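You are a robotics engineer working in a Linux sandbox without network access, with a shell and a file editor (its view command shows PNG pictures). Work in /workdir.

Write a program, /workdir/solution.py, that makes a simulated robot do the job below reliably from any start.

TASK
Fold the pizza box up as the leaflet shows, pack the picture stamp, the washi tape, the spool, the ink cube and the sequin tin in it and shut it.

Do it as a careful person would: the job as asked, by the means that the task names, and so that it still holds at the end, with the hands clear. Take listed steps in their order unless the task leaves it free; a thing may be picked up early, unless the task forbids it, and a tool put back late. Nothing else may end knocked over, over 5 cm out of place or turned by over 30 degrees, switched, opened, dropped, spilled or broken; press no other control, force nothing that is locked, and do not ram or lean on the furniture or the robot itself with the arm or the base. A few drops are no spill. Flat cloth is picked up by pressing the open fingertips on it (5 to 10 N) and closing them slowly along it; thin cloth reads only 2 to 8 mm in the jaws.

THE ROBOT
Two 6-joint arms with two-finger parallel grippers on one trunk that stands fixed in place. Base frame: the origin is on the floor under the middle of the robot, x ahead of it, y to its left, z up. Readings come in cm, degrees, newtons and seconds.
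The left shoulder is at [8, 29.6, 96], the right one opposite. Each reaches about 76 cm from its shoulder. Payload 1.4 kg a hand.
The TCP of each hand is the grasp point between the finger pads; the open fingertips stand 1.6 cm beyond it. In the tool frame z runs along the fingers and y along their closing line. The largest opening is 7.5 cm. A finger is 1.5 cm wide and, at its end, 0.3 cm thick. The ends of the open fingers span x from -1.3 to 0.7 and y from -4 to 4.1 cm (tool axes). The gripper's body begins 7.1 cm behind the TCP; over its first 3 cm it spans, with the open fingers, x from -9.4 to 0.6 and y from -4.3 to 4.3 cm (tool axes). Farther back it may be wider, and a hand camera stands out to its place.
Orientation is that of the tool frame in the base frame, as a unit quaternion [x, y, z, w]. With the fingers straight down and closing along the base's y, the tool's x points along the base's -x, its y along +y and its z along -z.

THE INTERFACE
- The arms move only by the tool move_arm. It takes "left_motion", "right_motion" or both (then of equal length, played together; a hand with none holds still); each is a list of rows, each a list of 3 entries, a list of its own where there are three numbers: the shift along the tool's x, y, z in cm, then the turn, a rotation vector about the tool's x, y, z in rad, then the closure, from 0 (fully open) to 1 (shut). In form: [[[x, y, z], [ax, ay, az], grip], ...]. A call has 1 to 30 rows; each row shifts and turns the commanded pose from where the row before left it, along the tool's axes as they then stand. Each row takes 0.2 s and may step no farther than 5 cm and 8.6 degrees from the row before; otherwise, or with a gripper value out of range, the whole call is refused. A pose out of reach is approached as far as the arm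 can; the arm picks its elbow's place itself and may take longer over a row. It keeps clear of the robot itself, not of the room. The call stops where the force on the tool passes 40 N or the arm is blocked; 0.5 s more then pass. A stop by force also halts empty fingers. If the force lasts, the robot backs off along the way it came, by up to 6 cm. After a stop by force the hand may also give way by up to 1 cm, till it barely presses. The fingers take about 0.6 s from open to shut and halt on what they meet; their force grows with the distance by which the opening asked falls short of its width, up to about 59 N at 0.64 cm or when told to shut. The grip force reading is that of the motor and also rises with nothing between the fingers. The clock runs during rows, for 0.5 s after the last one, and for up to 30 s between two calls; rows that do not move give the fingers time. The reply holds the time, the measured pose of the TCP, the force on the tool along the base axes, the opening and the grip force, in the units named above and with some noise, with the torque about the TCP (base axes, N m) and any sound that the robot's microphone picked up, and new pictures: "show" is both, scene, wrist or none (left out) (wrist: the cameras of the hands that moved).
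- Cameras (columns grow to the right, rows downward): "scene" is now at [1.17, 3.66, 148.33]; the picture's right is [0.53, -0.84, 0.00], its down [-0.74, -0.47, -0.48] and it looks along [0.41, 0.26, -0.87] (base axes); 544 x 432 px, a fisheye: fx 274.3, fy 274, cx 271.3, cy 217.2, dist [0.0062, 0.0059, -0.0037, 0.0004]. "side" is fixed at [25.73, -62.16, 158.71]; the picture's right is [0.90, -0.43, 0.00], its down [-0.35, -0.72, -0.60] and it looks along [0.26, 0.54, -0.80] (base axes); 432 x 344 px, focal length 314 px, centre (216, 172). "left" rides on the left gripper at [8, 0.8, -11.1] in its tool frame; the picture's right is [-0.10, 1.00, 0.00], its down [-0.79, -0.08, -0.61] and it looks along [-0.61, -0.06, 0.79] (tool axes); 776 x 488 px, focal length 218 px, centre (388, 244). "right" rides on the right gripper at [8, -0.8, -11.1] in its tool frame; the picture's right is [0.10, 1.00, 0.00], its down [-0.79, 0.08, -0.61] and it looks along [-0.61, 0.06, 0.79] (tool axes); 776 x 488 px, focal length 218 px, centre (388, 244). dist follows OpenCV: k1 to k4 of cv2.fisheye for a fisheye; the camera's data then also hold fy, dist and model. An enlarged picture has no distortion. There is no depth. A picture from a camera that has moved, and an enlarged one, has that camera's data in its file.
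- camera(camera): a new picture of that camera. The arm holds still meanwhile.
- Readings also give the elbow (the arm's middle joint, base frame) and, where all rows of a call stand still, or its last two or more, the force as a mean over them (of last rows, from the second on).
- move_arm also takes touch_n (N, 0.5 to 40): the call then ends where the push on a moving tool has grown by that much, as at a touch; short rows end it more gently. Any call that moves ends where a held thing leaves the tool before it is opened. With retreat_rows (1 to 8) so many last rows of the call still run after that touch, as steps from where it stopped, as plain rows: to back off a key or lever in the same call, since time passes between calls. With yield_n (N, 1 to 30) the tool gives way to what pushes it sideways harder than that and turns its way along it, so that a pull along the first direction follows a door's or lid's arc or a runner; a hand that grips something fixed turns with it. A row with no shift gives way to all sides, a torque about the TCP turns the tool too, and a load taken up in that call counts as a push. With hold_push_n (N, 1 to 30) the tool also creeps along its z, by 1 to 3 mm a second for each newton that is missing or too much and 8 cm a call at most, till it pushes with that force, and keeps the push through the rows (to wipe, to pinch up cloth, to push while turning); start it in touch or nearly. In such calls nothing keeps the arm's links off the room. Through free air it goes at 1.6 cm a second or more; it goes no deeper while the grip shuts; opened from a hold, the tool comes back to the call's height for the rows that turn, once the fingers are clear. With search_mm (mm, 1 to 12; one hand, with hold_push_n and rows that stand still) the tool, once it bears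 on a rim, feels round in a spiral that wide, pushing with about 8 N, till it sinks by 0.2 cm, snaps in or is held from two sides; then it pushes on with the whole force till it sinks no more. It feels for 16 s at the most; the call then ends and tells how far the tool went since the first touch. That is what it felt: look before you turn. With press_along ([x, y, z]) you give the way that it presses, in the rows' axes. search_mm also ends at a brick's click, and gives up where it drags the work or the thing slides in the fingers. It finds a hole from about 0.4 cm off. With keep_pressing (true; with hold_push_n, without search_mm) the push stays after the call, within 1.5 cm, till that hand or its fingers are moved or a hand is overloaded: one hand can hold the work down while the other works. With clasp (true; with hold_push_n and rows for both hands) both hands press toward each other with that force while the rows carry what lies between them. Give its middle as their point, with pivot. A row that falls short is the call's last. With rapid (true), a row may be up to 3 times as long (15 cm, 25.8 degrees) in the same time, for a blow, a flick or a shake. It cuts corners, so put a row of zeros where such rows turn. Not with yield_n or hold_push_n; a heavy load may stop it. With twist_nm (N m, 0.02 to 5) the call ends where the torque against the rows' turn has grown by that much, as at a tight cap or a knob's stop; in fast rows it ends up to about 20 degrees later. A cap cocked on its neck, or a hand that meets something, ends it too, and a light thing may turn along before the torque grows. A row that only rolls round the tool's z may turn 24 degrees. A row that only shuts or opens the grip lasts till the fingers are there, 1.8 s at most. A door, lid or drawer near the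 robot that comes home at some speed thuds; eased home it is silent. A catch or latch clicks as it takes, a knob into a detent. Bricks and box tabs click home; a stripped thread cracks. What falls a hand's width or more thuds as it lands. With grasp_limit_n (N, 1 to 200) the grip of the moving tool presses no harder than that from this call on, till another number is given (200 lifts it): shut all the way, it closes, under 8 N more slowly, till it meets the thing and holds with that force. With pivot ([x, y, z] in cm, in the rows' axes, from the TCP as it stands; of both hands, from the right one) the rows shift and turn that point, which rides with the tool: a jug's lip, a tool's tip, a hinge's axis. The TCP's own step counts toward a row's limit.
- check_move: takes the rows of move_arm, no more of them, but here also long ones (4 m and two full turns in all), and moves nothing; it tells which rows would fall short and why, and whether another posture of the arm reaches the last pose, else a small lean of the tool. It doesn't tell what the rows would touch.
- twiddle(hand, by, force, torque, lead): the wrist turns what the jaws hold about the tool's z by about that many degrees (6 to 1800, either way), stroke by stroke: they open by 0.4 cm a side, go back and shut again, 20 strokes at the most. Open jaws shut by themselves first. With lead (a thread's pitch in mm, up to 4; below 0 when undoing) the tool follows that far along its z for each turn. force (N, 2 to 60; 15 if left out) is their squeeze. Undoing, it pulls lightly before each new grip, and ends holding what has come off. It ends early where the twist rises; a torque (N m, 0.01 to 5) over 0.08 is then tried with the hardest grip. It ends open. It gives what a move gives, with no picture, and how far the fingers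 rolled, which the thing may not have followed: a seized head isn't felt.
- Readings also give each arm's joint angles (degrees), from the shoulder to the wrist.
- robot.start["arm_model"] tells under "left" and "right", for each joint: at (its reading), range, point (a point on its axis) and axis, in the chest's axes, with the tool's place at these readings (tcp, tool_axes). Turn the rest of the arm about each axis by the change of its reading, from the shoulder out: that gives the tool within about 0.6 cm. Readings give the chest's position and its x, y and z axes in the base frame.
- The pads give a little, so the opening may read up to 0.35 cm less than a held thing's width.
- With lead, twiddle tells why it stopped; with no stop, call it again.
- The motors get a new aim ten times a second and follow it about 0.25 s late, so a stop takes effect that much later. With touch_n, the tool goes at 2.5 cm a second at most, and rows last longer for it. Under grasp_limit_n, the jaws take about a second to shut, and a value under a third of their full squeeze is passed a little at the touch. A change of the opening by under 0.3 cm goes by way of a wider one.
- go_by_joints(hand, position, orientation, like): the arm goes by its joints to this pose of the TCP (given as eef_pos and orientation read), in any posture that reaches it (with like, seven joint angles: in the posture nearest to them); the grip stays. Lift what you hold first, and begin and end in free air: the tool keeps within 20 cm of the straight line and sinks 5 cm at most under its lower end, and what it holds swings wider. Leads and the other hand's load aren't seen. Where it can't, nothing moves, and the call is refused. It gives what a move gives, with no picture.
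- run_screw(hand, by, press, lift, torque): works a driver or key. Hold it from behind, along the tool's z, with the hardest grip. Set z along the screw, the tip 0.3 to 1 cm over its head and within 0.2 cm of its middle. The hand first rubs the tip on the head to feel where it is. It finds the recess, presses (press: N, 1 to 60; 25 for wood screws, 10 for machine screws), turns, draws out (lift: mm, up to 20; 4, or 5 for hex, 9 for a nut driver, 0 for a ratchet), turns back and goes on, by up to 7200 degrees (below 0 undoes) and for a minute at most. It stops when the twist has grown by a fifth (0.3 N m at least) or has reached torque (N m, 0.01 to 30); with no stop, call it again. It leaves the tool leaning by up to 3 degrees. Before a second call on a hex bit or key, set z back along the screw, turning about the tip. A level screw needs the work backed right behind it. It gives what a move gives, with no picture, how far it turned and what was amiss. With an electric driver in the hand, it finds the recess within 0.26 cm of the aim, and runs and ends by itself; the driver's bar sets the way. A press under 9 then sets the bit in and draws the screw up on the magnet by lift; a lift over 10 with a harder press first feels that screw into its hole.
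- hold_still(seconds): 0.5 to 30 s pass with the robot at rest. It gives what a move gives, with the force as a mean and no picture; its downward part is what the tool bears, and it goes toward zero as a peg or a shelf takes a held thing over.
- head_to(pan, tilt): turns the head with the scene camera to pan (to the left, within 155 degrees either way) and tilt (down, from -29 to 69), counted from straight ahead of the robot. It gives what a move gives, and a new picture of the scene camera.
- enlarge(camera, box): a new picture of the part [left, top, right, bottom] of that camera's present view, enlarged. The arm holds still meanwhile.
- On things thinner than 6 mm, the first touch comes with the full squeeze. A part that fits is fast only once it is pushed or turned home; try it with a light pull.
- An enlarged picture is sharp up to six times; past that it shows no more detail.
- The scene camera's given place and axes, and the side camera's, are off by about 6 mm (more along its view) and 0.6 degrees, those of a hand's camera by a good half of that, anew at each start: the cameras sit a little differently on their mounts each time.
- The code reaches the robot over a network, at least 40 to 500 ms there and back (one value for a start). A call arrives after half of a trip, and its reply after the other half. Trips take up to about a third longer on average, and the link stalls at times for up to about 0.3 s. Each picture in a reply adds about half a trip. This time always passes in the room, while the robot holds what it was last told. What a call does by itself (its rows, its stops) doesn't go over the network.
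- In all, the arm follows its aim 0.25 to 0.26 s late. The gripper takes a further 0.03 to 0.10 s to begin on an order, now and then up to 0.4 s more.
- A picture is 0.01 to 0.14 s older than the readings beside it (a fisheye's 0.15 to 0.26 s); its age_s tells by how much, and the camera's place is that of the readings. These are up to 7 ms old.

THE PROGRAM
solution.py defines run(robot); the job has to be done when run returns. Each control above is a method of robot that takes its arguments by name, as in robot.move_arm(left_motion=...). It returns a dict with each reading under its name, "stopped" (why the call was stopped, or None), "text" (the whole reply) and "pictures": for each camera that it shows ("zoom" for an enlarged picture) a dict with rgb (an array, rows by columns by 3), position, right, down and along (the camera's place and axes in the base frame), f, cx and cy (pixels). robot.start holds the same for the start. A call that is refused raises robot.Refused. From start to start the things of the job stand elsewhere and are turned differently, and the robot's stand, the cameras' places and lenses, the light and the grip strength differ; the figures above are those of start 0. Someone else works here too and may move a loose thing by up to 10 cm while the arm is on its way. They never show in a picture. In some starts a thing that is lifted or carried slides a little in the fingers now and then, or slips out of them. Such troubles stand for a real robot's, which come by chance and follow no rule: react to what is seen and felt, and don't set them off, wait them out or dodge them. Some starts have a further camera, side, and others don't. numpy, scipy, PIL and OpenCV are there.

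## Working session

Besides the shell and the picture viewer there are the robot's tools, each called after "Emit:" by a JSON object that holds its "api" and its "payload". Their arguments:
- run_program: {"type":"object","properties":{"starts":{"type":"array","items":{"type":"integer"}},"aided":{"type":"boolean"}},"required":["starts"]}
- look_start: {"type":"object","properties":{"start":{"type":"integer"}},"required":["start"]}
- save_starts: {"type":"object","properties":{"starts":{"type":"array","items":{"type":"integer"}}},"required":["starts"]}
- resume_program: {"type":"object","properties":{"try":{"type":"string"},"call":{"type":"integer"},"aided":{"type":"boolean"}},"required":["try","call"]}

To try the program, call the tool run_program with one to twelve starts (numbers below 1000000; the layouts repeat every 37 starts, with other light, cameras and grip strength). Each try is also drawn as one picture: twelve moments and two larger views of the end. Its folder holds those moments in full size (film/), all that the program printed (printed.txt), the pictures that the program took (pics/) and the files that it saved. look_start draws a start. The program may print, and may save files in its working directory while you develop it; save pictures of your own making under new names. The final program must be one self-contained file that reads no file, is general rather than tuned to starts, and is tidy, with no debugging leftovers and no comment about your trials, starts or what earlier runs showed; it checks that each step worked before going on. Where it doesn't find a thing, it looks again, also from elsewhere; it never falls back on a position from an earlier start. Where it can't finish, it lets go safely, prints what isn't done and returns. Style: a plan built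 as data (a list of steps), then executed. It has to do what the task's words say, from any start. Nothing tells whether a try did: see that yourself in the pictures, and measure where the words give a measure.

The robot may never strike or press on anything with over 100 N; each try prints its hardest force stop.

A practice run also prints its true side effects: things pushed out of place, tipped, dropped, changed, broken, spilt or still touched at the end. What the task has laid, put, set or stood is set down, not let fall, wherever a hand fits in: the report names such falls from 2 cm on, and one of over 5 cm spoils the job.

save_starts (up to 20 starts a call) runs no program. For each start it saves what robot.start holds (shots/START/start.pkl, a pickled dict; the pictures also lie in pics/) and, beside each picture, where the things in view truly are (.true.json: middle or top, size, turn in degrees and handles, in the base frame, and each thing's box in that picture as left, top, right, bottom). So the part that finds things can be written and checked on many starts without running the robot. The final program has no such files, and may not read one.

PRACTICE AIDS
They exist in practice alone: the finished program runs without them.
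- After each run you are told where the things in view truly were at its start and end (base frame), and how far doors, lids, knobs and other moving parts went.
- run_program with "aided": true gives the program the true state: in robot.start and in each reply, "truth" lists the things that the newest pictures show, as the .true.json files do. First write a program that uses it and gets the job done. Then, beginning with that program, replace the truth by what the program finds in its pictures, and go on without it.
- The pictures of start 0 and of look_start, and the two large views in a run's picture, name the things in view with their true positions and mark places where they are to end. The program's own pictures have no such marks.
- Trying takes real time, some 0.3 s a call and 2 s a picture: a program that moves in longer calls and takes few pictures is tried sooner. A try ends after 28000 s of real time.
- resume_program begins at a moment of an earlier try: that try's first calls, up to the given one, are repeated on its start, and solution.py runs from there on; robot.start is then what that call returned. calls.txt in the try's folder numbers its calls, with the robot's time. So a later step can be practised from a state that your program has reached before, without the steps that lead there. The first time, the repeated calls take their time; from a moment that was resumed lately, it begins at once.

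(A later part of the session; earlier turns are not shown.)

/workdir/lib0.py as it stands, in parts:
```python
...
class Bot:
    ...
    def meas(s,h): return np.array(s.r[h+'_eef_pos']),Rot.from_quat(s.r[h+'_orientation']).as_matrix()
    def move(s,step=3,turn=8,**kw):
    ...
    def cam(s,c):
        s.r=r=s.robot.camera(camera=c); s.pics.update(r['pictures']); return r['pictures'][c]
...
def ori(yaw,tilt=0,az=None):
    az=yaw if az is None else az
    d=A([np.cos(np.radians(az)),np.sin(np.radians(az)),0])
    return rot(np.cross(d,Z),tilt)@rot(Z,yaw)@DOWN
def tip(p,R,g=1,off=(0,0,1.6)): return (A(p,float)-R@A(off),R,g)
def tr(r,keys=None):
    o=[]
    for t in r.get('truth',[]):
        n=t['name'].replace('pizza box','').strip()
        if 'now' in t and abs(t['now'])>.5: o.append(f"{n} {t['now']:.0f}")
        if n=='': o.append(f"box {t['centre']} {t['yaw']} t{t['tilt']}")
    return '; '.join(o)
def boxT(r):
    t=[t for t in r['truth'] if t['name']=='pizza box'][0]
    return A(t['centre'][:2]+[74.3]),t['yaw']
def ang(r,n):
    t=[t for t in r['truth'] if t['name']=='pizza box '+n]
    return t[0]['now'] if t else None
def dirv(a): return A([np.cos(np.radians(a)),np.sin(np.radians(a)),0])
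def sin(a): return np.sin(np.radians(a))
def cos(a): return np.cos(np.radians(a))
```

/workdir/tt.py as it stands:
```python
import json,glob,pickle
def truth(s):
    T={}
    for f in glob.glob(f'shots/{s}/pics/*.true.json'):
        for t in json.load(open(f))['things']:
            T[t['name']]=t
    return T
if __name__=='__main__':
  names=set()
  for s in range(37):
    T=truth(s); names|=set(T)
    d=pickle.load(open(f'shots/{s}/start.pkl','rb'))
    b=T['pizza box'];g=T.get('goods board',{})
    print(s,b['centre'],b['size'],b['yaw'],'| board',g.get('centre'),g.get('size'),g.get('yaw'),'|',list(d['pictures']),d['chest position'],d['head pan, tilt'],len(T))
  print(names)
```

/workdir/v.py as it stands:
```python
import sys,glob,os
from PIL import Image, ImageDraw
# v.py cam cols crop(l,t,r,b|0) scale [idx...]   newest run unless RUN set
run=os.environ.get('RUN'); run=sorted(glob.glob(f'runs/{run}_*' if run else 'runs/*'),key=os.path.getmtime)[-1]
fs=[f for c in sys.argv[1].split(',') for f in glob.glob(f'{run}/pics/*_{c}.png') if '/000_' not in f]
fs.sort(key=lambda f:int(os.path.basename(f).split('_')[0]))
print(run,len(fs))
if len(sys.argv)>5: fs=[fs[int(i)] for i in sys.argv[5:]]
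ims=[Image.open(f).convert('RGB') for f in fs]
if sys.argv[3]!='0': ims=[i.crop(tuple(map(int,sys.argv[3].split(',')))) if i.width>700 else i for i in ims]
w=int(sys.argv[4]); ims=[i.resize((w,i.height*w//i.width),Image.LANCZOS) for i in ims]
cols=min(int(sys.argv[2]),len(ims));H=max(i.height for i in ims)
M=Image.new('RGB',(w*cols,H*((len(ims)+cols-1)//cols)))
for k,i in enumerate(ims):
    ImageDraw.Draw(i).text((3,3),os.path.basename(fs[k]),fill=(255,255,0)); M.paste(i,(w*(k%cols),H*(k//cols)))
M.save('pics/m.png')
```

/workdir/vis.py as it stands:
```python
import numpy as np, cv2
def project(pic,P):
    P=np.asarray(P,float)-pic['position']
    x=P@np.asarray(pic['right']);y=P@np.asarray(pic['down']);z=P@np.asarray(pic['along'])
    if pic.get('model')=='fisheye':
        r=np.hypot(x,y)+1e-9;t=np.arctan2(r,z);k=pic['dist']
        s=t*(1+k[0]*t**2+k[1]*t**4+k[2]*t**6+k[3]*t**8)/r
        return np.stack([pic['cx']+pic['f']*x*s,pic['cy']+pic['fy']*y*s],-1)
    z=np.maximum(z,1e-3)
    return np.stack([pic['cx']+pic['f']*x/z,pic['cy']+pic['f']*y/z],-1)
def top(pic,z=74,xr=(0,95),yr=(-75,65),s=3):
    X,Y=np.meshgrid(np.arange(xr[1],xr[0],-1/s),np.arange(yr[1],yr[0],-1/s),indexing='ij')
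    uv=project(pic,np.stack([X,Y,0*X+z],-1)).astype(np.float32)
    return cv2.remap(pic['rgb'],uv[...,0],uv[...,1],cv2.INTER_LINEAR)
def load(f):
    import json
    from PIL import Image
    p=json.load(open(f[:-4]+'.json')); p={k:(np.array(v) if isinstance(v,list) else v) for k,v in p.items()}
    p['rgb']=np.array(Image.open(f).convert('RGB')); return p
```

```bash
cd /workdir; cat runs/009_start8/calls.txt | sed -n 18,26p; cat > e.py <<'E'
def run(robot):
    b=Bot(robot);t=time.time()
    def pose(ui,zi,psi,w,g=None):
        R=ori(yaw-90,psi,yaw);d=U*cos(psi)+Z*sin(psi)
        return tip(H+U*ui+Z*zi+d*w/2,R,1-w/7.5 if g is None else g)
    def rep(tag):
        p,R=b.meas('right');print(tag,(p-b.cmd['right'][0]).round(1),b.r['right_contact_force'],b.r['right_width'],b.r['right_grasp_force'],tr(b.r))
    b.move(left=[tip([35,20,90],ori(-20)),tip([30,40,95],ori(0))])
    for k in range(2):
        C,yaw=boxT(b.r);U=dirv(yaw);H=C+U*8.15;ph=ang(b.r,'right side')
        w0=min(7.3,1.3+5.12*cos(ph)+.8)
        b.move(right=[pose(-1.3,6,0,w0),pose(-1.3,1,0,w0)],step=2)
        b.move(right=[pose(-1.3,-.7,0,w0)],step=.4);rep('down')
        b.move(right=[pose(-1.3,-.7,0,w0-.8,1)]*3,grasp_limit_n=7);rep('shut')
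        for psi in (10,20,30,40):
            w=b.r['right_width']
            b.move(right=[pose(-1.3,-.7,psi,max(.3,w-.2),1)],step=.4,turn=3);rep(psi)
        b.cam('right')
        b.move(right=[pose(-1.3,-.3,20,6),pose(-1.3,1,0,7.3)],step=1);rep('off')
    for k in range(2):print(tr(robot.hold_still(seconds=4)))
E
cat lib0.py e.py > solution.py
```

```text
18 43.1 s camera
19 45.7 s move_arm
20 50.4 s move_arm
21 53.0 s move_arm
22 55.6 s move_arm
23 56.6 s move_arm
24 57.7 s move_arm
25 58.7 s move_arm
26 59.9 s move_arm
```

Emit:
{"api": "resume_program", "payload": {"try": "009_start8", "call": 42, "aided": true}}

```text
start 8: the program ran to its end; ended at 124 s after 21 calls; force stops 0; side effects: none; picture: runs/010_start8/film.png
truly, at the start (base frame, cm): pizza box middle [39.3, -10.4, 74.1], turned 179.0 degrees; picture stamp middle [46.9, 28.5, 75.9], turned -79.0 degrees; pizza box inside top [39.3, -10.6, 74.3], turned 179.0 degrees; washi tape middle [56.1, 29.5, 75.7], turned -85.0 degrees; spool middle [52.2, 21.7, 76.3], turned -85.0 degrees; ink cube middle [42.6, 20.6, 75.8], turned -94.0 degrees; sequin tin middle [37.8, 27.6, 75.9], turned -85.0 degrees; pizza box right side middle [28.6, -10.2, 74.1], turned to -0.0 degrees (shut 90.0, open 0.0); pizza box right front ear middle [28.9, 1.1, 74.1], turned to -0.0 degrees (shut 90.0, open 0.0); pizza box front wall middle [39.6, 0.8, 74.1], turned to -0.0 degrees (shut 90.0, open 0.0); pizza box wall top middle [39.6, 3.7, 74.1], turned to -0.0 degrees (shut 90.0, open 0.0); pizza box right back ear middle [28.4, -21.4, 74.1], turned to 0.0 degrees (shut 90.0, open 0.0); pizza box inner wall middle [39.7, 6.6, 74.1], turned to -0.0 degrees (shut 90.0, open 0.0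); pizza box back wall middle [39.1, -21.6, 74.1], turned to -0.0 degrees (shut 90.0, open 0.0); pizza box left side middle [50.0, -10.6, 74.1], turned to -0.0 degrees (shut 90.0, open 0.0); pizza box left front ear middle [50.3, 0.6, 74.1], turned to -0.0 degrees (shut 90.0, open 0.0)
truly, at the end (base frame, cm): pizza box middle [44.5, -12.1, 74.1], turned 176.0 degrees; picture stamp middle [46.9, 28.5, 75.9], turned -79.0 degrees; pizza box inside top [44.5, -12.3, 74.3], turned 176.0 degrees; washi tape middle [56.1, 29.5, 75.7], turned -85.0 degrees; spool middle [52.2, 21.7, 76.3], turned -85.0 degrees; ink cube middle [42.6, 20.6, 75.8], turned -94.0 degrees; sequin tin middle [37.8, 27.6, 75.9], turned -85.0 degrees; pizza box right side middle [33.9, -11.3, 74.3], turned to 4.3 degrees (shut 90.0, open 0.0); pizza box right front ear middle [34.7, -0.1, 74.3], turned to -0.0 degrees (shut 90.0, open 0.0); pizza box right back ear middle [33.0, -22.4, 74.3], turned to 0.0 degrees (shut 90.0, open 0.0); pizza box front wall middle [45.4, -0.9, 74.2], turned to 0.2 degrees (shut 90.0, open 0.0); pizza box back wall middle [43.7, -23.3, 74.2], turned to 0.0 degrees (shut 90.0, open 0.0); pizza box wall top middle [45.6, 1.9, 74.2], turned to 0.0 degrees (shut 90.0, open 0.0); pizza box inner wall middle [45.8, 4.8, 74.2], turned to 0.0 degrees (shut 90.0, open 0.0); pizza box right lid wing middle [33.2, -33.6, 74.2], turned to 0.1 degrees (shut 90.0, open 0.0); pizza box left side middle [55.2, -13.0, 74.2], turned to 0.0 degrees (shut 90.0, open 0.0)
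truly, parts that move: pizza box right side turns from 90 (shut) to 0 (open) degrees: -0 at the start, -0 to 20.8 on the way, 4.3 at the end; pizza box right front ear turns from 90 (shut) to 0 (open) degrees: -0 at the start, -0 to -0 on the way, -0 at the end; pizza box front wall turns from 90 (shut) to 0 (open) degrees: -0 at the start, -0 to 0.3 on the way, 0.2 at the end; pizza box wall top turns from 90 (shut) to 0 (open) degrees: -0 at the start, -0 to -0 on the way, 0 at the end; pizza box right back ear turns from 90 (shut) to 0 (open) degrees: 0 at the start, 0 to 0 on the way, 0 at the end; pizza box inner wall turns from 90 (shut) to 0 (open) degrees: -0 at the start, -0 to -0 on the way, 0 at the end; pizza box back wall turns from 90 (shut) to 0 (open) degrees: -0 at the start, -0 to 0.1 on the way, 0 at the end; pizza box left side turns from 90 (shut) to 0 (open) degrees: -0 at the start, -0 to -0 on the way, 0 at the end
down [-0.   0.   0.4] [-0.8, -1.2, 7.3] 7.21 0.1 box [42.8, -11.3, 74.2] 175.0 t0; right side 5
shut [-0.2 -0.   0.4] [-0.4, 3.6, 6.7] 6.18 4.9 box [42.8, -11.3, 74.1] 175.0 t0; right side 5
10 [-0.4 -0.1  0.5] [-4.2, -1.9, 7.1] 5.12 0.0 box [43.1, -11.4, 74.1] 175.0 t0; right side 6
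20 [-0.3 -0.1  0.5] [5.2, 4.9, 4.5] 2.52 0.0 box [42.7, -11.3, 74.1] 176.0 t0; right side 6
30 [-0.4 -0.1  0.5] [-6.2, -2.9, 2.5] 0.0 40.3 box [42.7, -11.4, 74.1] 176.0 t0; right side 6
40 [-1.2  0.   1.1] [4.3, 3.2, 3.2] 0.0 41.4 box [42.7, -11.4, 74.1] 176.0 t0; right side 6
off [-0.5  0.  -0. ] [3.6, 2.4, -0.3] 7.29 0.0 box [43.0, -11.5, 74.1] 176.0 t0; right side 6
down [-0.5  0.   0.4] [-0.3, 0.4, 13.1] 7.25 0.0 box [43.0, -11.5, 74.1] 176.0 t0; right side 6
shut [-1.2 -0.   0.4] [-1.3, 3.9, 10.0] 5.7 3.2 box [42.9, -11.5, 74.1] 176.0 t0; right side 6
10 [-0.8 -0.2  0.4] [-0.5, 2.6, 8.1] 4.67 4.1 box [43.7, -11.8, 74.1] 176.0 t0; right side 15
20 [-1.3 -0.1  0.8] [2.7, 3.7, 7.9] 4.66 5.8 box [43.7, -11.8, 74.1] 176.0 t0; right side 21
30 [-0.9 -0.3  0.7] [-7.1, -3.4, 5.6] 3.27 0.1 box [43.5, -11.7, 74.1] 176.0 t0; right side 4
40 [-0.9 -0.1  0.5] [-8.5, -3.7, 3.4] 0.52 0.1 box [43.2, -11.7, 74.1] 177.0 t0; right side 4
off [-0.4  0.1 -0.2] [0.9, -0.3, 2.1] 7.32 0.1 box [44.5, -12.1, 74.1] 176.0 t0; right side 4
box [44.5, -12.1, 74.1] 176.0 t0; right side 4
box [44.5, -12.1, 74.1] 176.0 t0; right side 4
```

```bash
cd /workdir; cat > e.py <<'E'
def run(robot):
    b=Bot(robot);t=time.time()
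    def pose(ui,zi,psi,w,g=None):
        R=ori(yaw-90,psi,yaw);d=U*cos(psi)+Z*sin(psi)
        return tip(H+U*ui+Z*zi+d*w/2,R,1-w/7.5 if g is None else g)
    def rep(tag):
        p,R=b.meas('right');print(tag,(p-b.cmd['right'][0]).round(1),b.r['right_contact_force'],b.r['right_width'],b.r['right_grasp_force'],tr(b.r))
    C,yaw=boxT(b.r);U=dirv(yaw);H=C+U*8.15
    b.move(right=[pose(-1.5,8,-6,7.5),pose(-1.5,3,-6,7.5),pose(-1.5,.4,-6,7.5)],step=2)
    b.move(right=[pose(-2.7,.3,-6,7.5),pose(-2.7,-.2,-3,7.5),pose(-2.7,-1.1,-2,7.5)],step=.3,turn=1);rep('down')
    def st(ph,a):
        u=a+5.12*cos(ph);z=5.12*sin(ph)-.3
        return pose(-2.7+(2.3-a),-1.1,np.degrees(np.arctan2(z,u)),np.hypot(u,z))
    b.move(right=[st(0,1.9)]*3,step=3,turn=8);rep('sq')
    for ph,a in ((20,1.5),(40,1.1),(60,.7)):
        b.move(right=[st(ph,a)],step=1,turn=4);rep(ph)
    b.cam('right')
    b.move(right=[pose(-1.1,-.7,50,7)]*2,step=1);rep('rel')
    if ang(b.r,'right side')<15:return
    b.move(right=[pose(-1.1,-.7,5,7)],step=1);rep('back')
    for psi,w in ((20,3.5),(15,1.5),(15,.5),(30,.5),(45,.5)):
        b.move(right=[pose(-1.1,-.7,psi,w)],step=.4,turn=3);rep((psi,w));b.cam('right')
        b.move(right=[pose(-1.1,-.7,psi,5)],step=.6);rep('rel')
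    b.move(right=[pose(-4,2,45,7),pose(-8,6,45,7)],step=1);rep('off')
    for k in range(2):print(tr(robot.hold_still(seconds=6)))
E
cat lib0.py e.py > solution.py
```

```text
(no output)
```

Emit:
{"api": "run_program", "payload": {"starts": [8], "aided": true}}

```text
start 8: the program ran to its end; ended at 16 s after 8 calls; force stops 0; side effects: swap box is still touched; picture: runs/011_start8/film.png
truly, at the start (base frame, cm): pizza box middle [39.3, -10.4, 74.1], turned 179.0 degrees; picture stamp middle [46.9, 28.5, 75.9], turned -79.0 degrees; pizza box inside top [39.3, -10.6, 74.3], turned 179.0 degrees; washi tape middle [56.1, 29.5, 75.7], turned -85.0 degrees; spool middle [52.2, 21.7, 76.3], turned -85.0 degrees; ink cube middle [42.6, 20.6, 75.8], turned -94.0 degrees; sequin tin middle [37.8, 27.6, 75.9], turned -85.0 degrees; pizza box right side middle [28.6, -10.2, 74.1], turned to -0.0 degrees (shut 90.0, open 0.0); pizza box right front ear middle [28.9, 1.1, 74.1], turned to -0.0 degrees (shut 90.0, open 0.0); pizza box front wall middle [39.6, 0.8, 74.1], turned to -0.0 degrees (shut 90.0, open 0.0); pizza box wall top middle [39.6, 3.7, 74.1], turned to -0.0 degrees (shut 90.0, open 0.0); pizza box right back ear middle [28.4, -21.4, 74.1], turned to 0.0 degrees (shut 90.0, open 0.0); pizza box inner wall middle [39.7, 6.6, 74.1], turned to -0.0 degrees (shut 90.0, open 0.0); pizza box back wall middle [39.1, -21.6, 74.1], turned to -0.0 degrees (shut 90.0, open 0.0); pizza box left side middle [50.0, -10.6, 74.1], turned to -0.0 degrees (shut 90.0, open 0.0); pizza box left front ear middle [50.3, 0.6, 74.1], turned to -0.0 degrees (shut 90.0, open 0.0)
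truly, at the end (base frame, cm): pizza box middle [37.9, -11.2, 74.1], turned 179.0 degrees; picture stamp middle [46.9, 28.5, 75.9], turned -79.0 degrees; pizza box inside top [37.9, -11.4, 74.3], turned 179.0 degrees; washi tape middle [56.1, 29.5, 75.7], turned -85.0 degrees; spool middle [52.2, 21.7, 76.3], turned -85.0 degrees; ink cube middle [42.6, 20.6, 75.8], turned -94.0 degrees; sequin tin middle [37.8, 27.6, 75.9], turned -85.0 degrees; pizza box right side middle [27.2, -11.0, 74.2], turned to 0.2 degrees (shut 90.0, open 0.0); pizza box right front ear middle [27.4, 0.2, 74.2], turned to 0.4 degrees (shut 90.0, open 0.0); pizza box right back ear middle [27.0, -22.2, 74.2], turned to 0.2 degrees (shut 90.0, open 0.0); pizza box front wall middle [38.1, 0.0, 74.2], turned to 0.0 degrees (shut 90.0, open 0.0); pizza box back wall middle [37.7, -22.5, 74.1], turned to 0.0 degrees (shut 90.0, open 0.0); pizza box wall top middle [38.2, 2.9, 74.2], turned to 0.0 degrees (shut 90.0, open 0.0); pizza box inner wall middle [38.3, 5.7, 74.2], turned to -0.0 degrees (shut 90.0, open 0.0); pizza box left side middle [48.6, -11.5, 74.2], turned to 0.1 degrees (shut 90.0, open 0.0); pizza box left front ear middle [48.8, -0.2, 74.2], turned to 0.1 degrees (shut 90.0, open 0.0)
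truly, parts that move: pizza box right side turns from 90 (shut) to 0 (open) degrees: -0 at the start, -0 to 0.2 on the way, 0.2 at the end; pizza box right front ear turns from 90 (shut) to 0 (open) degrees: -0 at the start, -0 to 0.5 on the way, 0.4 at the end; pizza box front wall turns from 90 (shut) to 0 (open) degrees: -0 at the start, -0 to 0.1 on the way, 0 at the end; pizza box wall top turns from 90 (shut) to 0 (open) degrees: -0 at the start, -0 to -0 on the way, 0 at the end; pizza box right back ear turns from 90 (shut) to 0 (open) degrees: 0 at the start, 0 to 0.2 on the way, 0.2 at the end; pizza box inner wall turns from 90 (shut) to 0 (open) degrees: -0 at the start, -0 to -0 on the way, -0 at the end; pizza box back wall turns from 90 (shut) to 0 (open) degrees: -0 at the start, -0 to 0.1 on the way, 0 at the end; pizza box left side turns from 90 (shut) to 0 (open) degrees: -0 at the start, -0 to 0.1 on the way, 0.1 at the end
down [-0.4 -0.2  0.8] [0.2, 0.9, 25.3] 7.48 0.1 box [39.6, -10.5, 74.2] 178.0 t0
sq [-0.5 -0.3  0.8] [1.8, 3.6, 25.4] 6.98 0.1 box [39.6, -10.5, 74.2] 178.0 t0
20 [-0.2 -0.1  0.8] [-2.8, 3.3, 19.4] 6.42 0.1 box [39.7, -10.5, 74.1] 178.0 t0
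40 [-0.1 -0.2  1.2] [3.5, 4.2, 18.3] 5.78 0.1 box [39.6, -10.5, 74.1] 179.0 t0
60 [-1.4 -0.5  1.6] [0.9, -0.5, 12.0] 5.34 0.0 box [38.0, -11.2, 74.1] 179.0 t0
rel [-1.5 -0.5  1.2] [6.4, 2.5, 7.2] 6.98 0.0 box [37.9, -11.2, 74.1] 179.0 t0
```

```bash
cd /workdir
python3 - <<'E'
from vis import *
from PIL import Image
s=28
xs=np.arange(-15,15,1/s);ys=np.arange(-21,36,1/s)
Xb,Yb=np.meshgrid(xs,ys,indexing='ij')
a=np.radians(171.8);c=np.array([45.2,-19.08])
out=0
def rect(f):
    p=load(f)
    P=np.stack([c[0]+Xb*np.cos(a)-Yb*np.sin(a),c[1]+Xb*np.sin(a)+Yb*np.cos(a),0*Xb+74.3],-1)
    uv=project(p,P).astype(np.float32)
    return cv2.remap(p['rgb'],uv[...,0],uv[...,1],cv2.INTER_CUBIC)
ims=[rect(f'runs/004_start9/pics/01{i}_zoom.png') for i in range(4)]
im=ims[0]
for i in ims[1:]:
    m=cv2.erode((i.sum(-1)>0).astype(np.uint8),np.ones((9,9)))>0
    im[m]=i[m]
im=np.clip(im*1.5,0,255).astype(np.uint8)
for x in range(-14,15,2):
    for y in range(-20,36,2):
        cv2.circle(im,(int((y+21)*s),int((x+15)*s)),2 if x%10 or y%10 else 4,(0,0,255),-1)
Image.fromarray(im).save('pics/m.png')
E
```

```text
(no output)
```

View /workdir/pics/m.png

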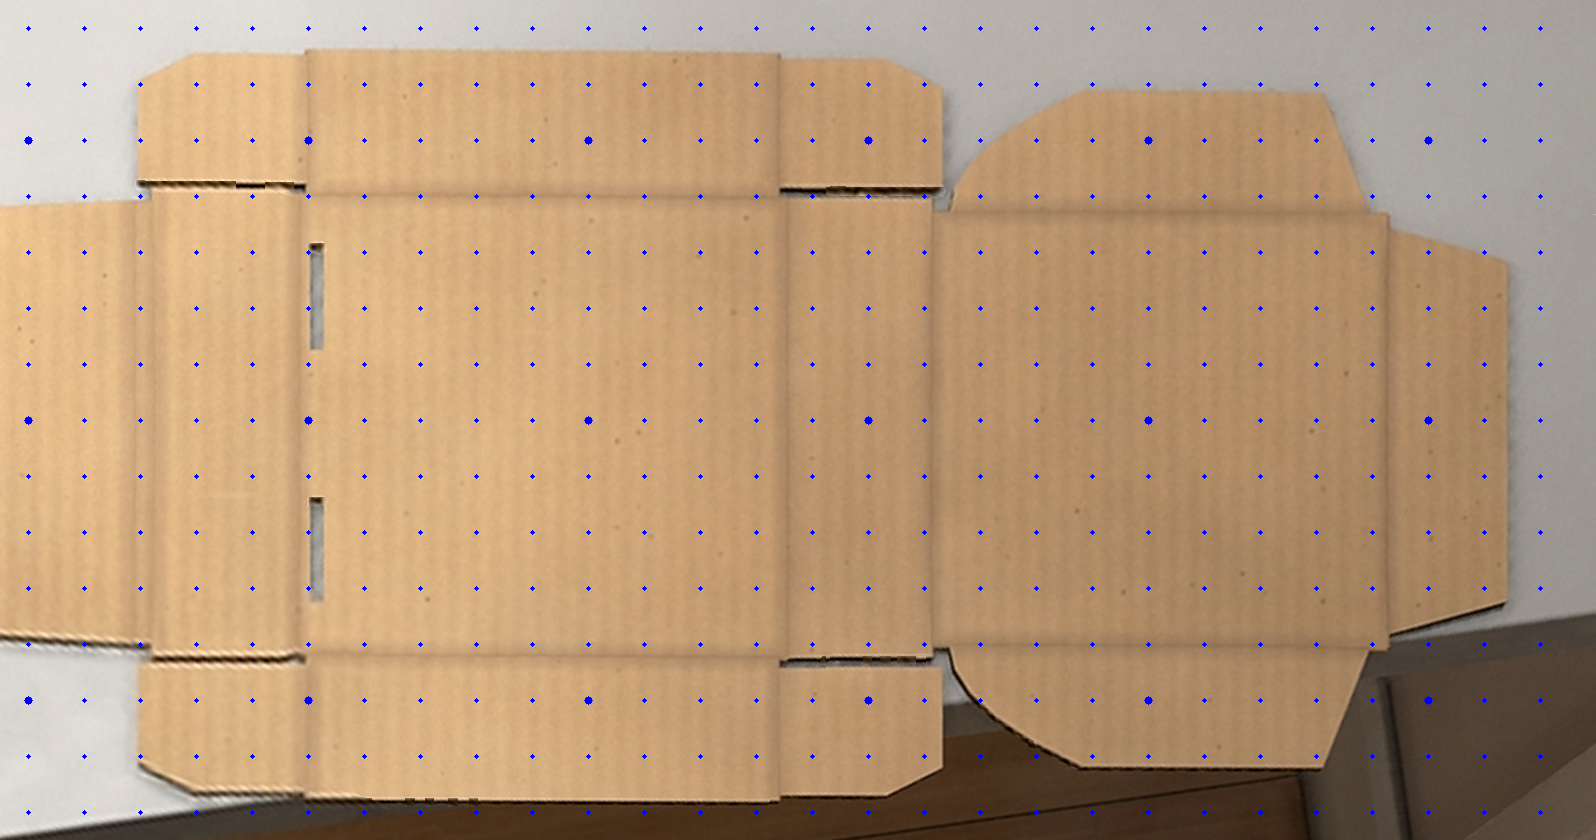

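```bash
cd /workdir; mkdir -p src; cat > src/a_geom.py <<'E'
import cv2
import numpy as np
from scipy.spatial.transform import Rotation

# Geometry. Lengths are in cm, angles in degrees.

X, Y, Z = np.eye(3)
DOWN = np.diag([-1.0, 1.0, -1.0])
TABLE = 74.0
CARD = 0.28


def vec(*numbers):
    return np.array(numbers, float)


def sin(angle):
    return np.sin(np.radians(angle))


def cos(angle):
    return np.cos(np.radians(angle))


def wrap(angle):
    return (angle + 180) % 360 - 180


def heading(v):
    return float(np.degrees(np.arctan2(v[1], v[0])))


def toward(angle):
    return vec(cos(angle), sin(angle), 0)


def unit(v):
    return v / (np.linalg.norm(v, axis=-1, keepdims=True) + 1e-12)


def spin(turn):
    """Rotation matrix of a rotation vector given in degrees."""
    return cv2.Rodrigues(np.radians(np.asarray(turn, float)))[0]


def unspin(matrix):
    return np.degrees(Rotation.from_matrix(matrix).as_rotvec())


def project(pic, points):
    d = np.asarray(points, float) - pic["position"]
    x, y, z = d @ pic["right"], d @ pic["down"], d @ pic["along"]
    if pic.get("model") == "fisheye":
        r = np.hypot(x, y) + 1e-9
        t = np.arctan2(r, z)
        s = t * (1 + sum(k * t ** (2 * i + 2) for i, k in enumerate(pic["dist"]))) / r
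        return np.stack([pic["cx"] + pic["f"] * x * s, pic["cy"] + pic["fy"] * y * s], -1)
    z = np.maximum(z, 1e-3)
    return np.stack([pic["cx"] + pic["f"] * x / z, pic["cy"] + pic["f"] * y / z], -1)


def sample(image, uv):
    uv = np.clip(uv, -1e4, 1e4).astype(np.float32)
    return cv2.remap(image, uv[..., 0], uv[..., 1], cv2.INTER_LINEAR)


def shifted(pic, about, error):
    """The picture with its camera shifted by error[:3] and turned about a point by error[3:]."""
    turn = spin(error[3:])
    out = dict(pic, position=about + error[:3] + turn @ (pic["position"] - about))
    out.update({axis: turn @ pic[axis] for axis in ("right", "down", "along")})
    return out


E
cat > src/b_model.py <<'E'
# The box. In its own frame the origin is under the middle of the floor and y points to the lid.


def mirrored(half):
    return half + [(-x, y) for x, y in reversed(half)]


def cut_blank():
    """Each panel as name: (parent, a point of its crease, direction away from it, outline)."""
    panels = {
        "floor": (None, (0, 0), (0, 1), mirrored([(8.15, -8.65), (8.15, 8.67)])),
        "front": ("floor", (0, -8.65), (0, -1), mirrored([(8.22, -13.78), (8.22, -8.65)])),
        "top": ("front", (0, -13.78), (0, -1), mirrored([(7.85, -14.44), (7.85, -13.78)])),
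        "inner": ("top", (0, -14.44), (0, -1), mirrored([(7.55, -19.35), (7.85, -14.44)])),
        "back": ("floor", (0, 8.67), (0, 1), mirrored([(8.17, 8.67), (8.17, 13.78)])),
        "lid": ("back", (0, 13.78), (0, 1), mirrored([(7.69, 13.78), (7.69, 30.07)])),
        "flap": ("lid", (0, 30.07), (0, 1), mirrored([(7.15, 30.07), (6.0, 34.25)])),
    }
    right = {
        "side": ("floor", (8.15, 0), (1, 0), [(8.15, -8.31), (13.28, -8.31), (13.28, 8.31), (8.15, 8.31)]),
        "front ear": ("side", (10.8, -8.31), (0, -1),
                      [(8.55, -14.25), (12.12, -14.25), (13.08, -12.4), (13.08, -8.31), (8.55, -8.31)]),
        "back ear": ("side", (10.8, 8.31), (0, 1),
                     [(8.55, 8.31), (13.08, 8.31), (13.08, 12.25), (12.12, 14.15), (8.55, 14.15)]),
        "wing": ("lid", (7.69, 23.4), (1, 0),
                 [(7.69, 14.45), (8.5, 14.65), (9.5, 15.35), (10.6, 16.6), (11.97, 19.1), (11.97, 27.75),
                  (7.69, 29.3)]),
    }
    for prefix, s in (("right ", 1), ("left ", -1)):
        for name, (parent, at, out, outline) in right.items():
            panels[prefix + name] = (prefix + parent if parent in right else parent, (s * at[0], at[1]),
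                                     (s * out[0], out[1]), [(s * x, y) for x, y in outline[::s]])
    return {name: (parent, vec(*at, CARD / 2), vec(*out, 0), np.array(outline))
            for name, (parent, at, out, outline) in panels.items()}


PANELS = cut_blank()
NAMES = list(PANELS)
CREASES = NAMES[1:]


def inside(outline, xy, margin=0.0):
    along = unit(np.roll(outline, -1, 0) - outline)
    outward = np.c_[along[:, 1], -along[:, 0]]
    return (xy @ outward.T - (outline * outward).sum(1) < margin).all(-1)


def edge_marks():
    """Points along all edges: place, outward direction, panel, and the panel beyond it or -1."""
    marks = []
    for i, name in enumerate(NAMES):
        outline = PANELS[name][3]
        edges = list(zip(outline, np.roll(outline, -1, 0)))
        if name == "floor":
            for x in (-6.35, 2.7):
                slot = np.array([(x, -8.28), (x, -7.78), (x + 3.65, -7.78), (x + 3.65, -8.28)])
                edges += list(zip(slot, np.roll(slot, -1, 0)))
        for a, b in edges:
            count = max(1, int(np.linalg.norm(b - a) / 0.6))
            out = unit(vec(b[1] - a[1], a[0] - b[0]))
            for t in (np.arange(count) + 0.5) / count:
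                p = a + t * (b - a)
                beyond = [j for j, n in enumerate(NAMES) if j != i and inside(PANELS[n][3], p + 0.1 * out)]
                marks.append((vec(*p, CARD / 2), vec(*out, 0), i, beyond[0] if beyond else -1))
    return [np.array(column) for column in zip(*marks)]


MARK_AT, MARK_OUT, MARK_PANEL, MARK_BEYOND = edge_marks()


class Box(dict):
    """The box's place (x, y, yaw) and the angle of each crease."""

    def but(self, changes):
        return Box({**self, **changes})

    def frames(self):
        """For each panel, the turn and shift that take its points from the flat blank to the room."""
        frames = {"floor": (spin(Z * self["yaw"]), vec(self["x"], self["y"], TABLE))}
        for name in CREASES:
            parent, at, out, _ = PANELS[name]
            turn, shift = frames[parent]
            fold = spin(vec(out[1], -out[0], 0) * self[name])
            frames[name] = (turn @ fold, shift + turn @ (at - fold @ at))
        return frames

    def point(self, x, y, z=0.0, panel="floor"):
        turn, shift = self.frames()[panel]
        return turn @ vec(x, y, z) + shift

    def way(self, x, y, z=0.0, panel="floor"):
        return self.frames()[panel][0] @ vec(x, y, z)

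    def local(self, point):
        turn, shift = self.frames()["floor"]
        return (point - shift) @ turn

    def carry(self, flat, panels):
        turns, shifts = (np.array(column)[panels] for column in zip(*self.frames().values()))
        return np.einsum("nij,nj->ni", turns, flat) + shifts

    def crossings(self, eye, points, margin=0.0):
        """How far beyond each point the ray from the eye meets each panel; nan where it misses."""
        rays = points - eye
        found = []
        for name, (turn, shift) in self.frames().items():
            e, d = (eye - shift) @ turn, rays @ turn
            t = (CARD / 2 - e[2]) / (d[:, 2] + 1e-12)
            hit = inside(PANELS[name][3], e[:2] + t[:, None] * d[:, :2], margin) & (t > 0)
            found.append(np.where(hit, (t - 1) * np.linalg.norm(rays, axis=1), np.nan))
        return np.array(found).T


def flat_box(x, y, yaw):
    return Box(x=x, y=y, yaw=yaw, **{name: 0.0 for name in CREASES})


E
cat > src/c_fit.py <<'E'
# Fitting the box's edges to pictures.


def visible_edges(box, pic):
    """Edge marks in view: flat place, panel, outward normal in the picture, and whether card lies behind."""
    eye = pic["position"]
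    middle = box.carry(MARK_AT, MARK_PANEL)
    facing = ((box.carry(MARK_AT + Z, MARK_PANEL) - middle) * unit(eye - middle)).sum(1)
    flat = MARK_AT + np.sign(facing)[:, None] * Z * CARD / 2
    points = box.carry(flat, MARK_PANEL)
    uv = project(pic, points)
    along = project(pic, box.carry(flat + 0.1 * np.cross(Z, MARK_OUT), MARK_PANEL)) - uv
    normal = unit(np.c_[along[:, 1], -along[:, 0]])
    normal *= np.sign(((project(pic, box.carry(flat + 0.1 * MARK_OUT, MARK_PANEL)) - uv) * normal).sum(1))[:, None]
    index = np.arange(len(NAMES))
    own = index == MARK_PANEL[:, None]
    hidden = ((box.crossings(eye, points, 0.1) < -0.5) & ~own).any(1)
    beside = points + 0.15 * (normal[:, :1] * pic["right"] + normal[:, 1:] * pic["down"])
    on_card = (~np.isnan(box.crossings(eye, beside)) & ~own).any(1)
    bend = np.abs([0.0] + [box[name] for name in CREASES])[np.maximum(MARK_PANEL, MARK_BEYOND)]
    height, width = pic["rgb"].shape[:2]
    keep = (~hidden & ((MARK_BEYOND < 0) | (bend > 35)) & (np.linalg.norm(along, axis=1) > 0.15)
            & (uv > 6).all(1) & (uv < (width - 7, height - 7)).all(1))
    if "blind" in pic:
        keep &= sample(pic["blind"], uv[None])[0] == 0
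    return flat[keep], MARK_PANEL[keep], normal[keep], on_card[keep]


def find_edges(image, uv, normal, on_card, reach):
    """Along each normal, the offset of the likeliest edge within reach, and how clear it is (0 to 1)."""
    span = int(reach.max()) + 3
    steps = np.arange(-span, span + 1.0)
    strip = sample(image, uv[:, None] + steps[:, None] * normal[:, None])
    brown, light = strip[..., 0], strip[..., 1]
    drop = brown[:, :-2] - brown[:, 2:]
    shade = np.abs(light[:, :-2] - light[:, 2:])
    before = np.pad(brown, ((0, 0), (2, 0)), "edge")[:, :-4]
    score = np.where(on_card[:, None], np.minimum(2.5 * shade, 0.3 + 0.3 * shade), drop) * (before > 0.3)
    score *= np.clip(1 - (steps[1:-1] / (reach[:, None] + 1)) ** 2, 0, 1) ** 0.5
    best = score[:, 1:-1].argmax(1) + 1
    low, mid, high = (score[np.arange(len(uv)), best + k] for k in (-1, 0, 1))
    offset = steps[best + 1] + np.clip(0.5 * (high - low) / (2 * mid - low - high + 1e-6), -0.5, 0.5)
    return offset, np.clip((mid - 0.06) / 0.15, 0, 1)


def edge_image(pic, box):
    """Brownness and lightness, each 1 on the card."""
    rgb = cv2.GaussianBlur(pic["rgb"].astype(np.float32), (0, 0), 0.8)
    image = np.dstack([rgb[..., 0] - rgb[..., 2], rgb.mean(2)])
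    seen = sample(image, project(pic, box.carry(MARK_AT - 2 * MARK_OUT, MARK_PANEL))[None])[0]
    seen = seen[seen[:, 0] > 0.25 * seen[:, 1] + 5]
    return image / (np.median(seen, 0) if len(seen) > 10 else np.float32([70, 150]))


def fit(box, pic, about, error, doubt, loose, rounds=9):
    """Fits the camera's error (with the given doubt) and the loose values (name: doubt) of the box.

    Returns the box, the error, the share of each panel's edges that matched, and the doubt left.
    """
    image = edge_image(pic, box)
    names = list(loose)
    start = np.r_[error, [box[name] for name in names]]
    sigma = np.maximum(np.r_[doubt, list(loose.values())], 1e-4)
    values = start.copy()

    def state(v):
        return box.but(dict(zip(names, v[6:]))), shifted(pic, about, v[:6])

    match, left = {}, sigma
    for k in range(rounds):
        flat, panel, normal, on_card = visible_edges(*state(values))
        if len(flat) < 12:
            break

        def pixels(v):
            guess, camera = state(v)
            return project(camera, guess.carry(flat, panel))

        uv = pixels(values)
        slope = np.array([((pixels(values + 0.01 * e) - uv) * normal).sum(1) / 0.01 for e in np.eye(len(values))]).T
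        reach = np.clip(2.2 * np.linalg.norm(slope * sigma, axis=1), 0, 45) * 0.66 ** k + 2.5
        offset, clear = find_edges(image, uv, normal, on_card, reach)
        clear = clear * np.where(on_card, 0.5, 1.0)
        step = np.zeros(len(values))
        for tight in (1.0, 0.6, 0.4, 0.3, 0.2, 0.15):
            weight = clear / (1 + ((offset - slope @ step) / (0.8 + tight * reach)) ** 2) ** 2 / 4
            normal_matrix = slope.T @ (slope * weight[:, None]) + np.diag(sigma ** -2)
            step = np.linalg.solve(normal_matrix, slope.T @ (weight * offset) - (values - start) / sigma ** 2)
        values += step
        good = (np.abs(offset - slope @ step) < 2) & (clear > 0.1)
        match = {NAMES[i]: good[panel == i].mean() for i in set(panel)}
        match["all"] = good.mean()
        left = np.sqrt(np.diag(np.linalg.inv(normal_matrix)))
    return state(values)[0], values[:6], match, dict(zip(names, left[6:]))


E
cat > dev.py <<'E'
import glob,json,pickle,time
from PIL import Image
for f in sorted(glob.glob('/workdir/src/[a-w]_*.py')): exec(compile(open(f).read(),f,'exec'))
np.set_printoptions(precision=2,suppress=True,linewidth=170)
from vis import load
from tt import truth
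def draw(box,pic,k=1):
    im=cv2.resize(pic['rgb'],None,fx=k,fy=k,interpolation=cv2.INTER_CUBIC)
    flat,panel,n,oc=visible_edges(box,pic)
    for (u,v),o in zip(project(pic,box.carry(flat,panel)),oc):
        cv2.circle(im,(int((u+.5)*k),int((v+.5)*k)),1,(0,0,255) if o else (255,0,0),-1)
    return im
def show(ims,cols=2):
    H=max(i.shape[0] for i in ims);W=max(i.shape[1] for i in ims);cols=min(cols,len(ims))
    M=Image.new('RGB',(W*cols,H*((len(ims)+cols-1)//cols)))
    for k,i in enumerate(ims): M.paste(Image.fromarray(i),(W*(k%cols),H*(k//cols)))
    M.save('/workdir/pics/m.png')
def truebox(s):
    T=truth(s);b=T['pizza box'];P=[];Q=[]
    for n,q in {'':(0,0),' right side':(10.71,0),' left side':(-10.71,0),' back wall':(0,11.24),' front wall':(0,-11.23),' inner wall':(0,-16.96),' lid':(0,21.92),' lid flap':(0,32.15),' right back ear':(10.7,11.18),' right front ear':(10.7,-11.24),' left front ear':(-10.7,-11.24),' right lid wing':(9.69,22.26)}.items():
        if 'pizza box'+n in T: P.append(complex(*T['pizza box'+n]['centre'][:2]));Q.append(complex(*q))
    P=np.array(P);Q=np.array(Q);r=((P-P.mean())*np.conj(Q-Q.mean())).sum();r/=abs(r);c=P.mean()-r*Q.mean()
    return flat_box(c.real,c.imag,np.degrees(np.angle(r)))
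E
python3 - <<'E'
from dev import *
ims=[]
for s in range(0,16):
    d=pickle.load(open(f'shots/{s}/start.pkl','rb'));box=truebox(s)
    for h in ('right',):
        pic=d['pictures'][h];p=np.array(d[h+'_eef_pos']);t=time.time()
        pic['blind']=cv2.dilate(cv2.morphologyEx((pic['rgb'].max(2)<55).astype(np.uint8),cv2.MORPH_OPEN,np.ones((7,7))),np.ones((9,9)))
        b,e,m,_=fit(box,pic,p,np.zeros(6),[.7,.7,.7,3,3,3],{})
        print(s,h,p,e,round(m['all'],2),round(time.time()-t,2))
        if s in(8,9): ims.append(draw(b,shifted(pic,p,e))[80:380])
show(ims)
E
```

```text
0 right [26.92 -4.71 95.36] [-0.63  0.14  0.23  1.45 -0.33  1.87] 0.91 0.08
1 right [32.49 -7.98 95.41] [-0.22  0.13  0.36 -0.37 -1.83 -2.12] 0.97 0.07
2 right [27.32  0.05 95.31] [-0.06 -0.29  0.3  -0.62  1.43 -6.07] 0.95 0.07
3 right [27.23  1.84 95.29] [-0.73 -0.27 -0.2   1.08  0.51 -1.03] 0.99 0.08
4 right [26.65 -6.42 98.46] [-0.12  0.   -0.21 -0.16 -1.4   4.71] 0.98 0.08
5 right [ 30.33 -13.95  97.84] [-0.16 -0.01  0.08 -0.48 -3.18 -2.33] 0.92 0.07
6 right [26.47 -6.98 98.31] [-0.15 -0.49 -0.01 -1.27  1.42 -0.83] 0.97 0.07
7 right [26.95 -4.44 95.27] [ 0.07 -0.86 -0.55 -1.87 -1.03  2.64] 0.92 0.07
8 right [32.62 -7.35 95.29] [-0.29  0.03  0.35 -1.27 -2.61  0.91] 1.0 0.08
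9 right [26.82 -5.65 99.3 ] [ 0.7  -1.34 -0.58 -4.08 -0.27  0.91] 0.94 0.07
10 right [ 29.67 -15.26 102.16] [ 0.22 -0.61  0.39 -0.9   0.44 -1.61] 0.97 0.07
11 right [26.89 -5.08 95.36] [-0.51  0.41  0.11 -0.43  0.05  2.7 ] 0.95 0.07
12 right [27.27 -1.22 95.41] [ 0.2  -0.72 -0.17 -1.07  0.67  0.69] 0.92 0.07
13 right [ 31.66 -10.57  95.29] [-0.53 -0.02  0.29  0.31 -1.34 -1.62] 0.97 0.08
14 right [27.04 -4.3  95.27] [-0.26  0.06 -0.42  0.44  0.62  0.64] 0.96 0.07
15 right [26.71 -5.57 95.29] [ 0.54 -0.31 -0.59 -0.22 -1.33  0.06] 0.95 0.07
```

View /workdir/pics/m.png

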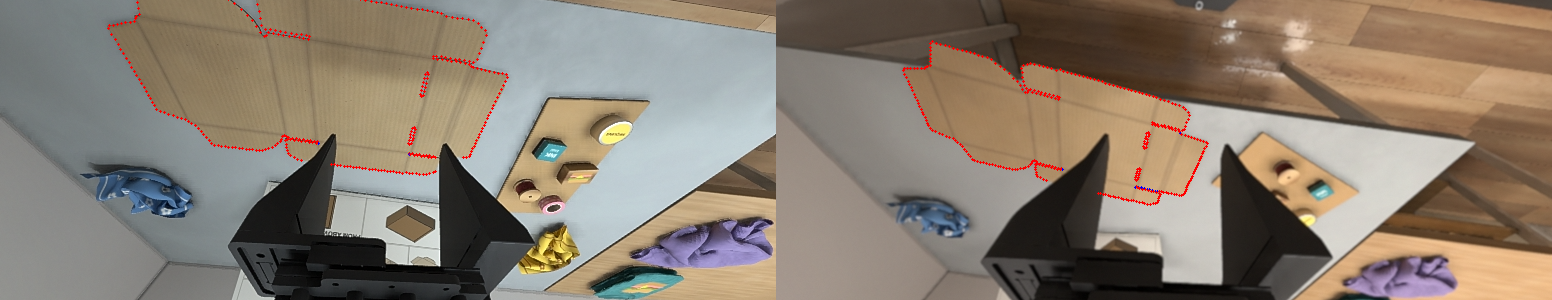

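```bash
cd /workdir; python3 - <<'E'
from dev import *
def camT(d,h):
    pic=d['pictures'][h];p=np.array(d[h+'_eef_pos']);R=Rotation.from_quat(d[h+'_orientation']).as_matrix()
    return R.T@(pic['position']-p),R.T@np.c_[pic['right'],pic['down'],pic['along']]
ims=[]
for s in range(12):
    d=pickle.load(open(f'shots/{s}/start.pkl','rb'))
    for h in ('right','left'):
        t,C=camT(d,h)
        if s<4:print(s,h,t,unspin(C),d['pictures'][h]['f'],d['pictures'][h]['rgb'].shape)
        pic=dict(d['pictures'][h],position=t,right=C[:,0],down=C[:,1],along=C[:,2])
        if s in (0,1,8):
            im=cv2.resize(np.clip(pic['rgb']*1.6,0,255).astype(np.uint8),None,fx=3,fy=3,interpolation=cv2.INTER_CUBIC)
            for y in (-3.75,3.75):
                for x,z in ((.7,1.6),(-.7,1.6),(0,0),(.6,-7.1)):
                    u,v=project(pic,vec(x,y,z)); cv2.circle(im,(int(3*u+1),int(3*v+1)),2,(255,0,0),-1)
            ims.append(im[3*195:3*340,3*300:3*480])
show(ims[::2]+ims[1::2],3)
d=pickle.load(open(f'shots/8/start.pkl','rb'));t,C=camT(d,'right');box=truebox(8)
for f in sorted(glob.glob('runs/008*/pics/*right.png'))[1:]:
    pic=load(f);R=np.c_[pic['right'],pic['down'],pic['along']]@C.T;p=pic['position']-R@t
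    pic['blind']=cv2.dilate(cv2.morphologyEx((pic['rgb'].max(2)<55).astype(np.uint8),cv2.MORPH_OPEN,np.ones((7,7))),np.ones((9,9)))
    b,e,m,_=fit(box,pic,p,np.zeros(6),[.7,.7,.7,3,3,3],{})
    print(f[-13:],p,e,round(m['all'],2))
E
```

```text
0 right [  8.    -0.75 -11.12] [-30.58 -27.62  81.13] 217.5 (488, 776, 3)
0 left [  8.02   0.73 -11.08] [-28.45 -31.4   91.73] 217.5 (488, 776, 3)
1 right [  8.05  -0.76 -11.1 ] [-30.59 -27.81  81.05] 217.5 (488, 776, 3)
1 left [  8.09   0.69 -11.08] [-28.63 -31.45  91.75] 217.5 (488, 776, 3)
2 right [  7.99  -0.81 -11.11] [-30.52 -27.78  81.24] 217.5 (488, 776, 3)
2 left [  8.15   0.8  -11.12] [-28.47 -31.47  91.87] 217.5 (488, 776, 3)
3 right [  8.    -0.79 -11.12] [-30.72 -27.81  81.09] 217.5 (488, 776, 3)
3 left [  8.12   0.75 -11.07] [-28.6  -31.38  91.63] 217.5 (488, 776, 3)
003_right.png [ 28.64 -10.35  78.31] [ 0.23 -0.21  0.7  -1.09 -2.53  0.54] 0.99
009_right.png [ 28.72 -10.39  76.07] [ 0.26 -0.22  0.73 -1.02 -2.53  0.64] 0.95
015_right.png [ 29.33 -10.51  75.6 ] [-0.11 -0.16  0.66 -1.15 -2.55  1.28] 0.94
020_right.png [ 29.69 -10.48  76.19] [ 0.   -0.1   0.49 -1.23 -2.86  1.29] 0.99
024_right.png [ 30.3  -10.48  77.19] [ 0.53 -0.1   0.21 -0.98 -2.87  1.47] 0.97
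```

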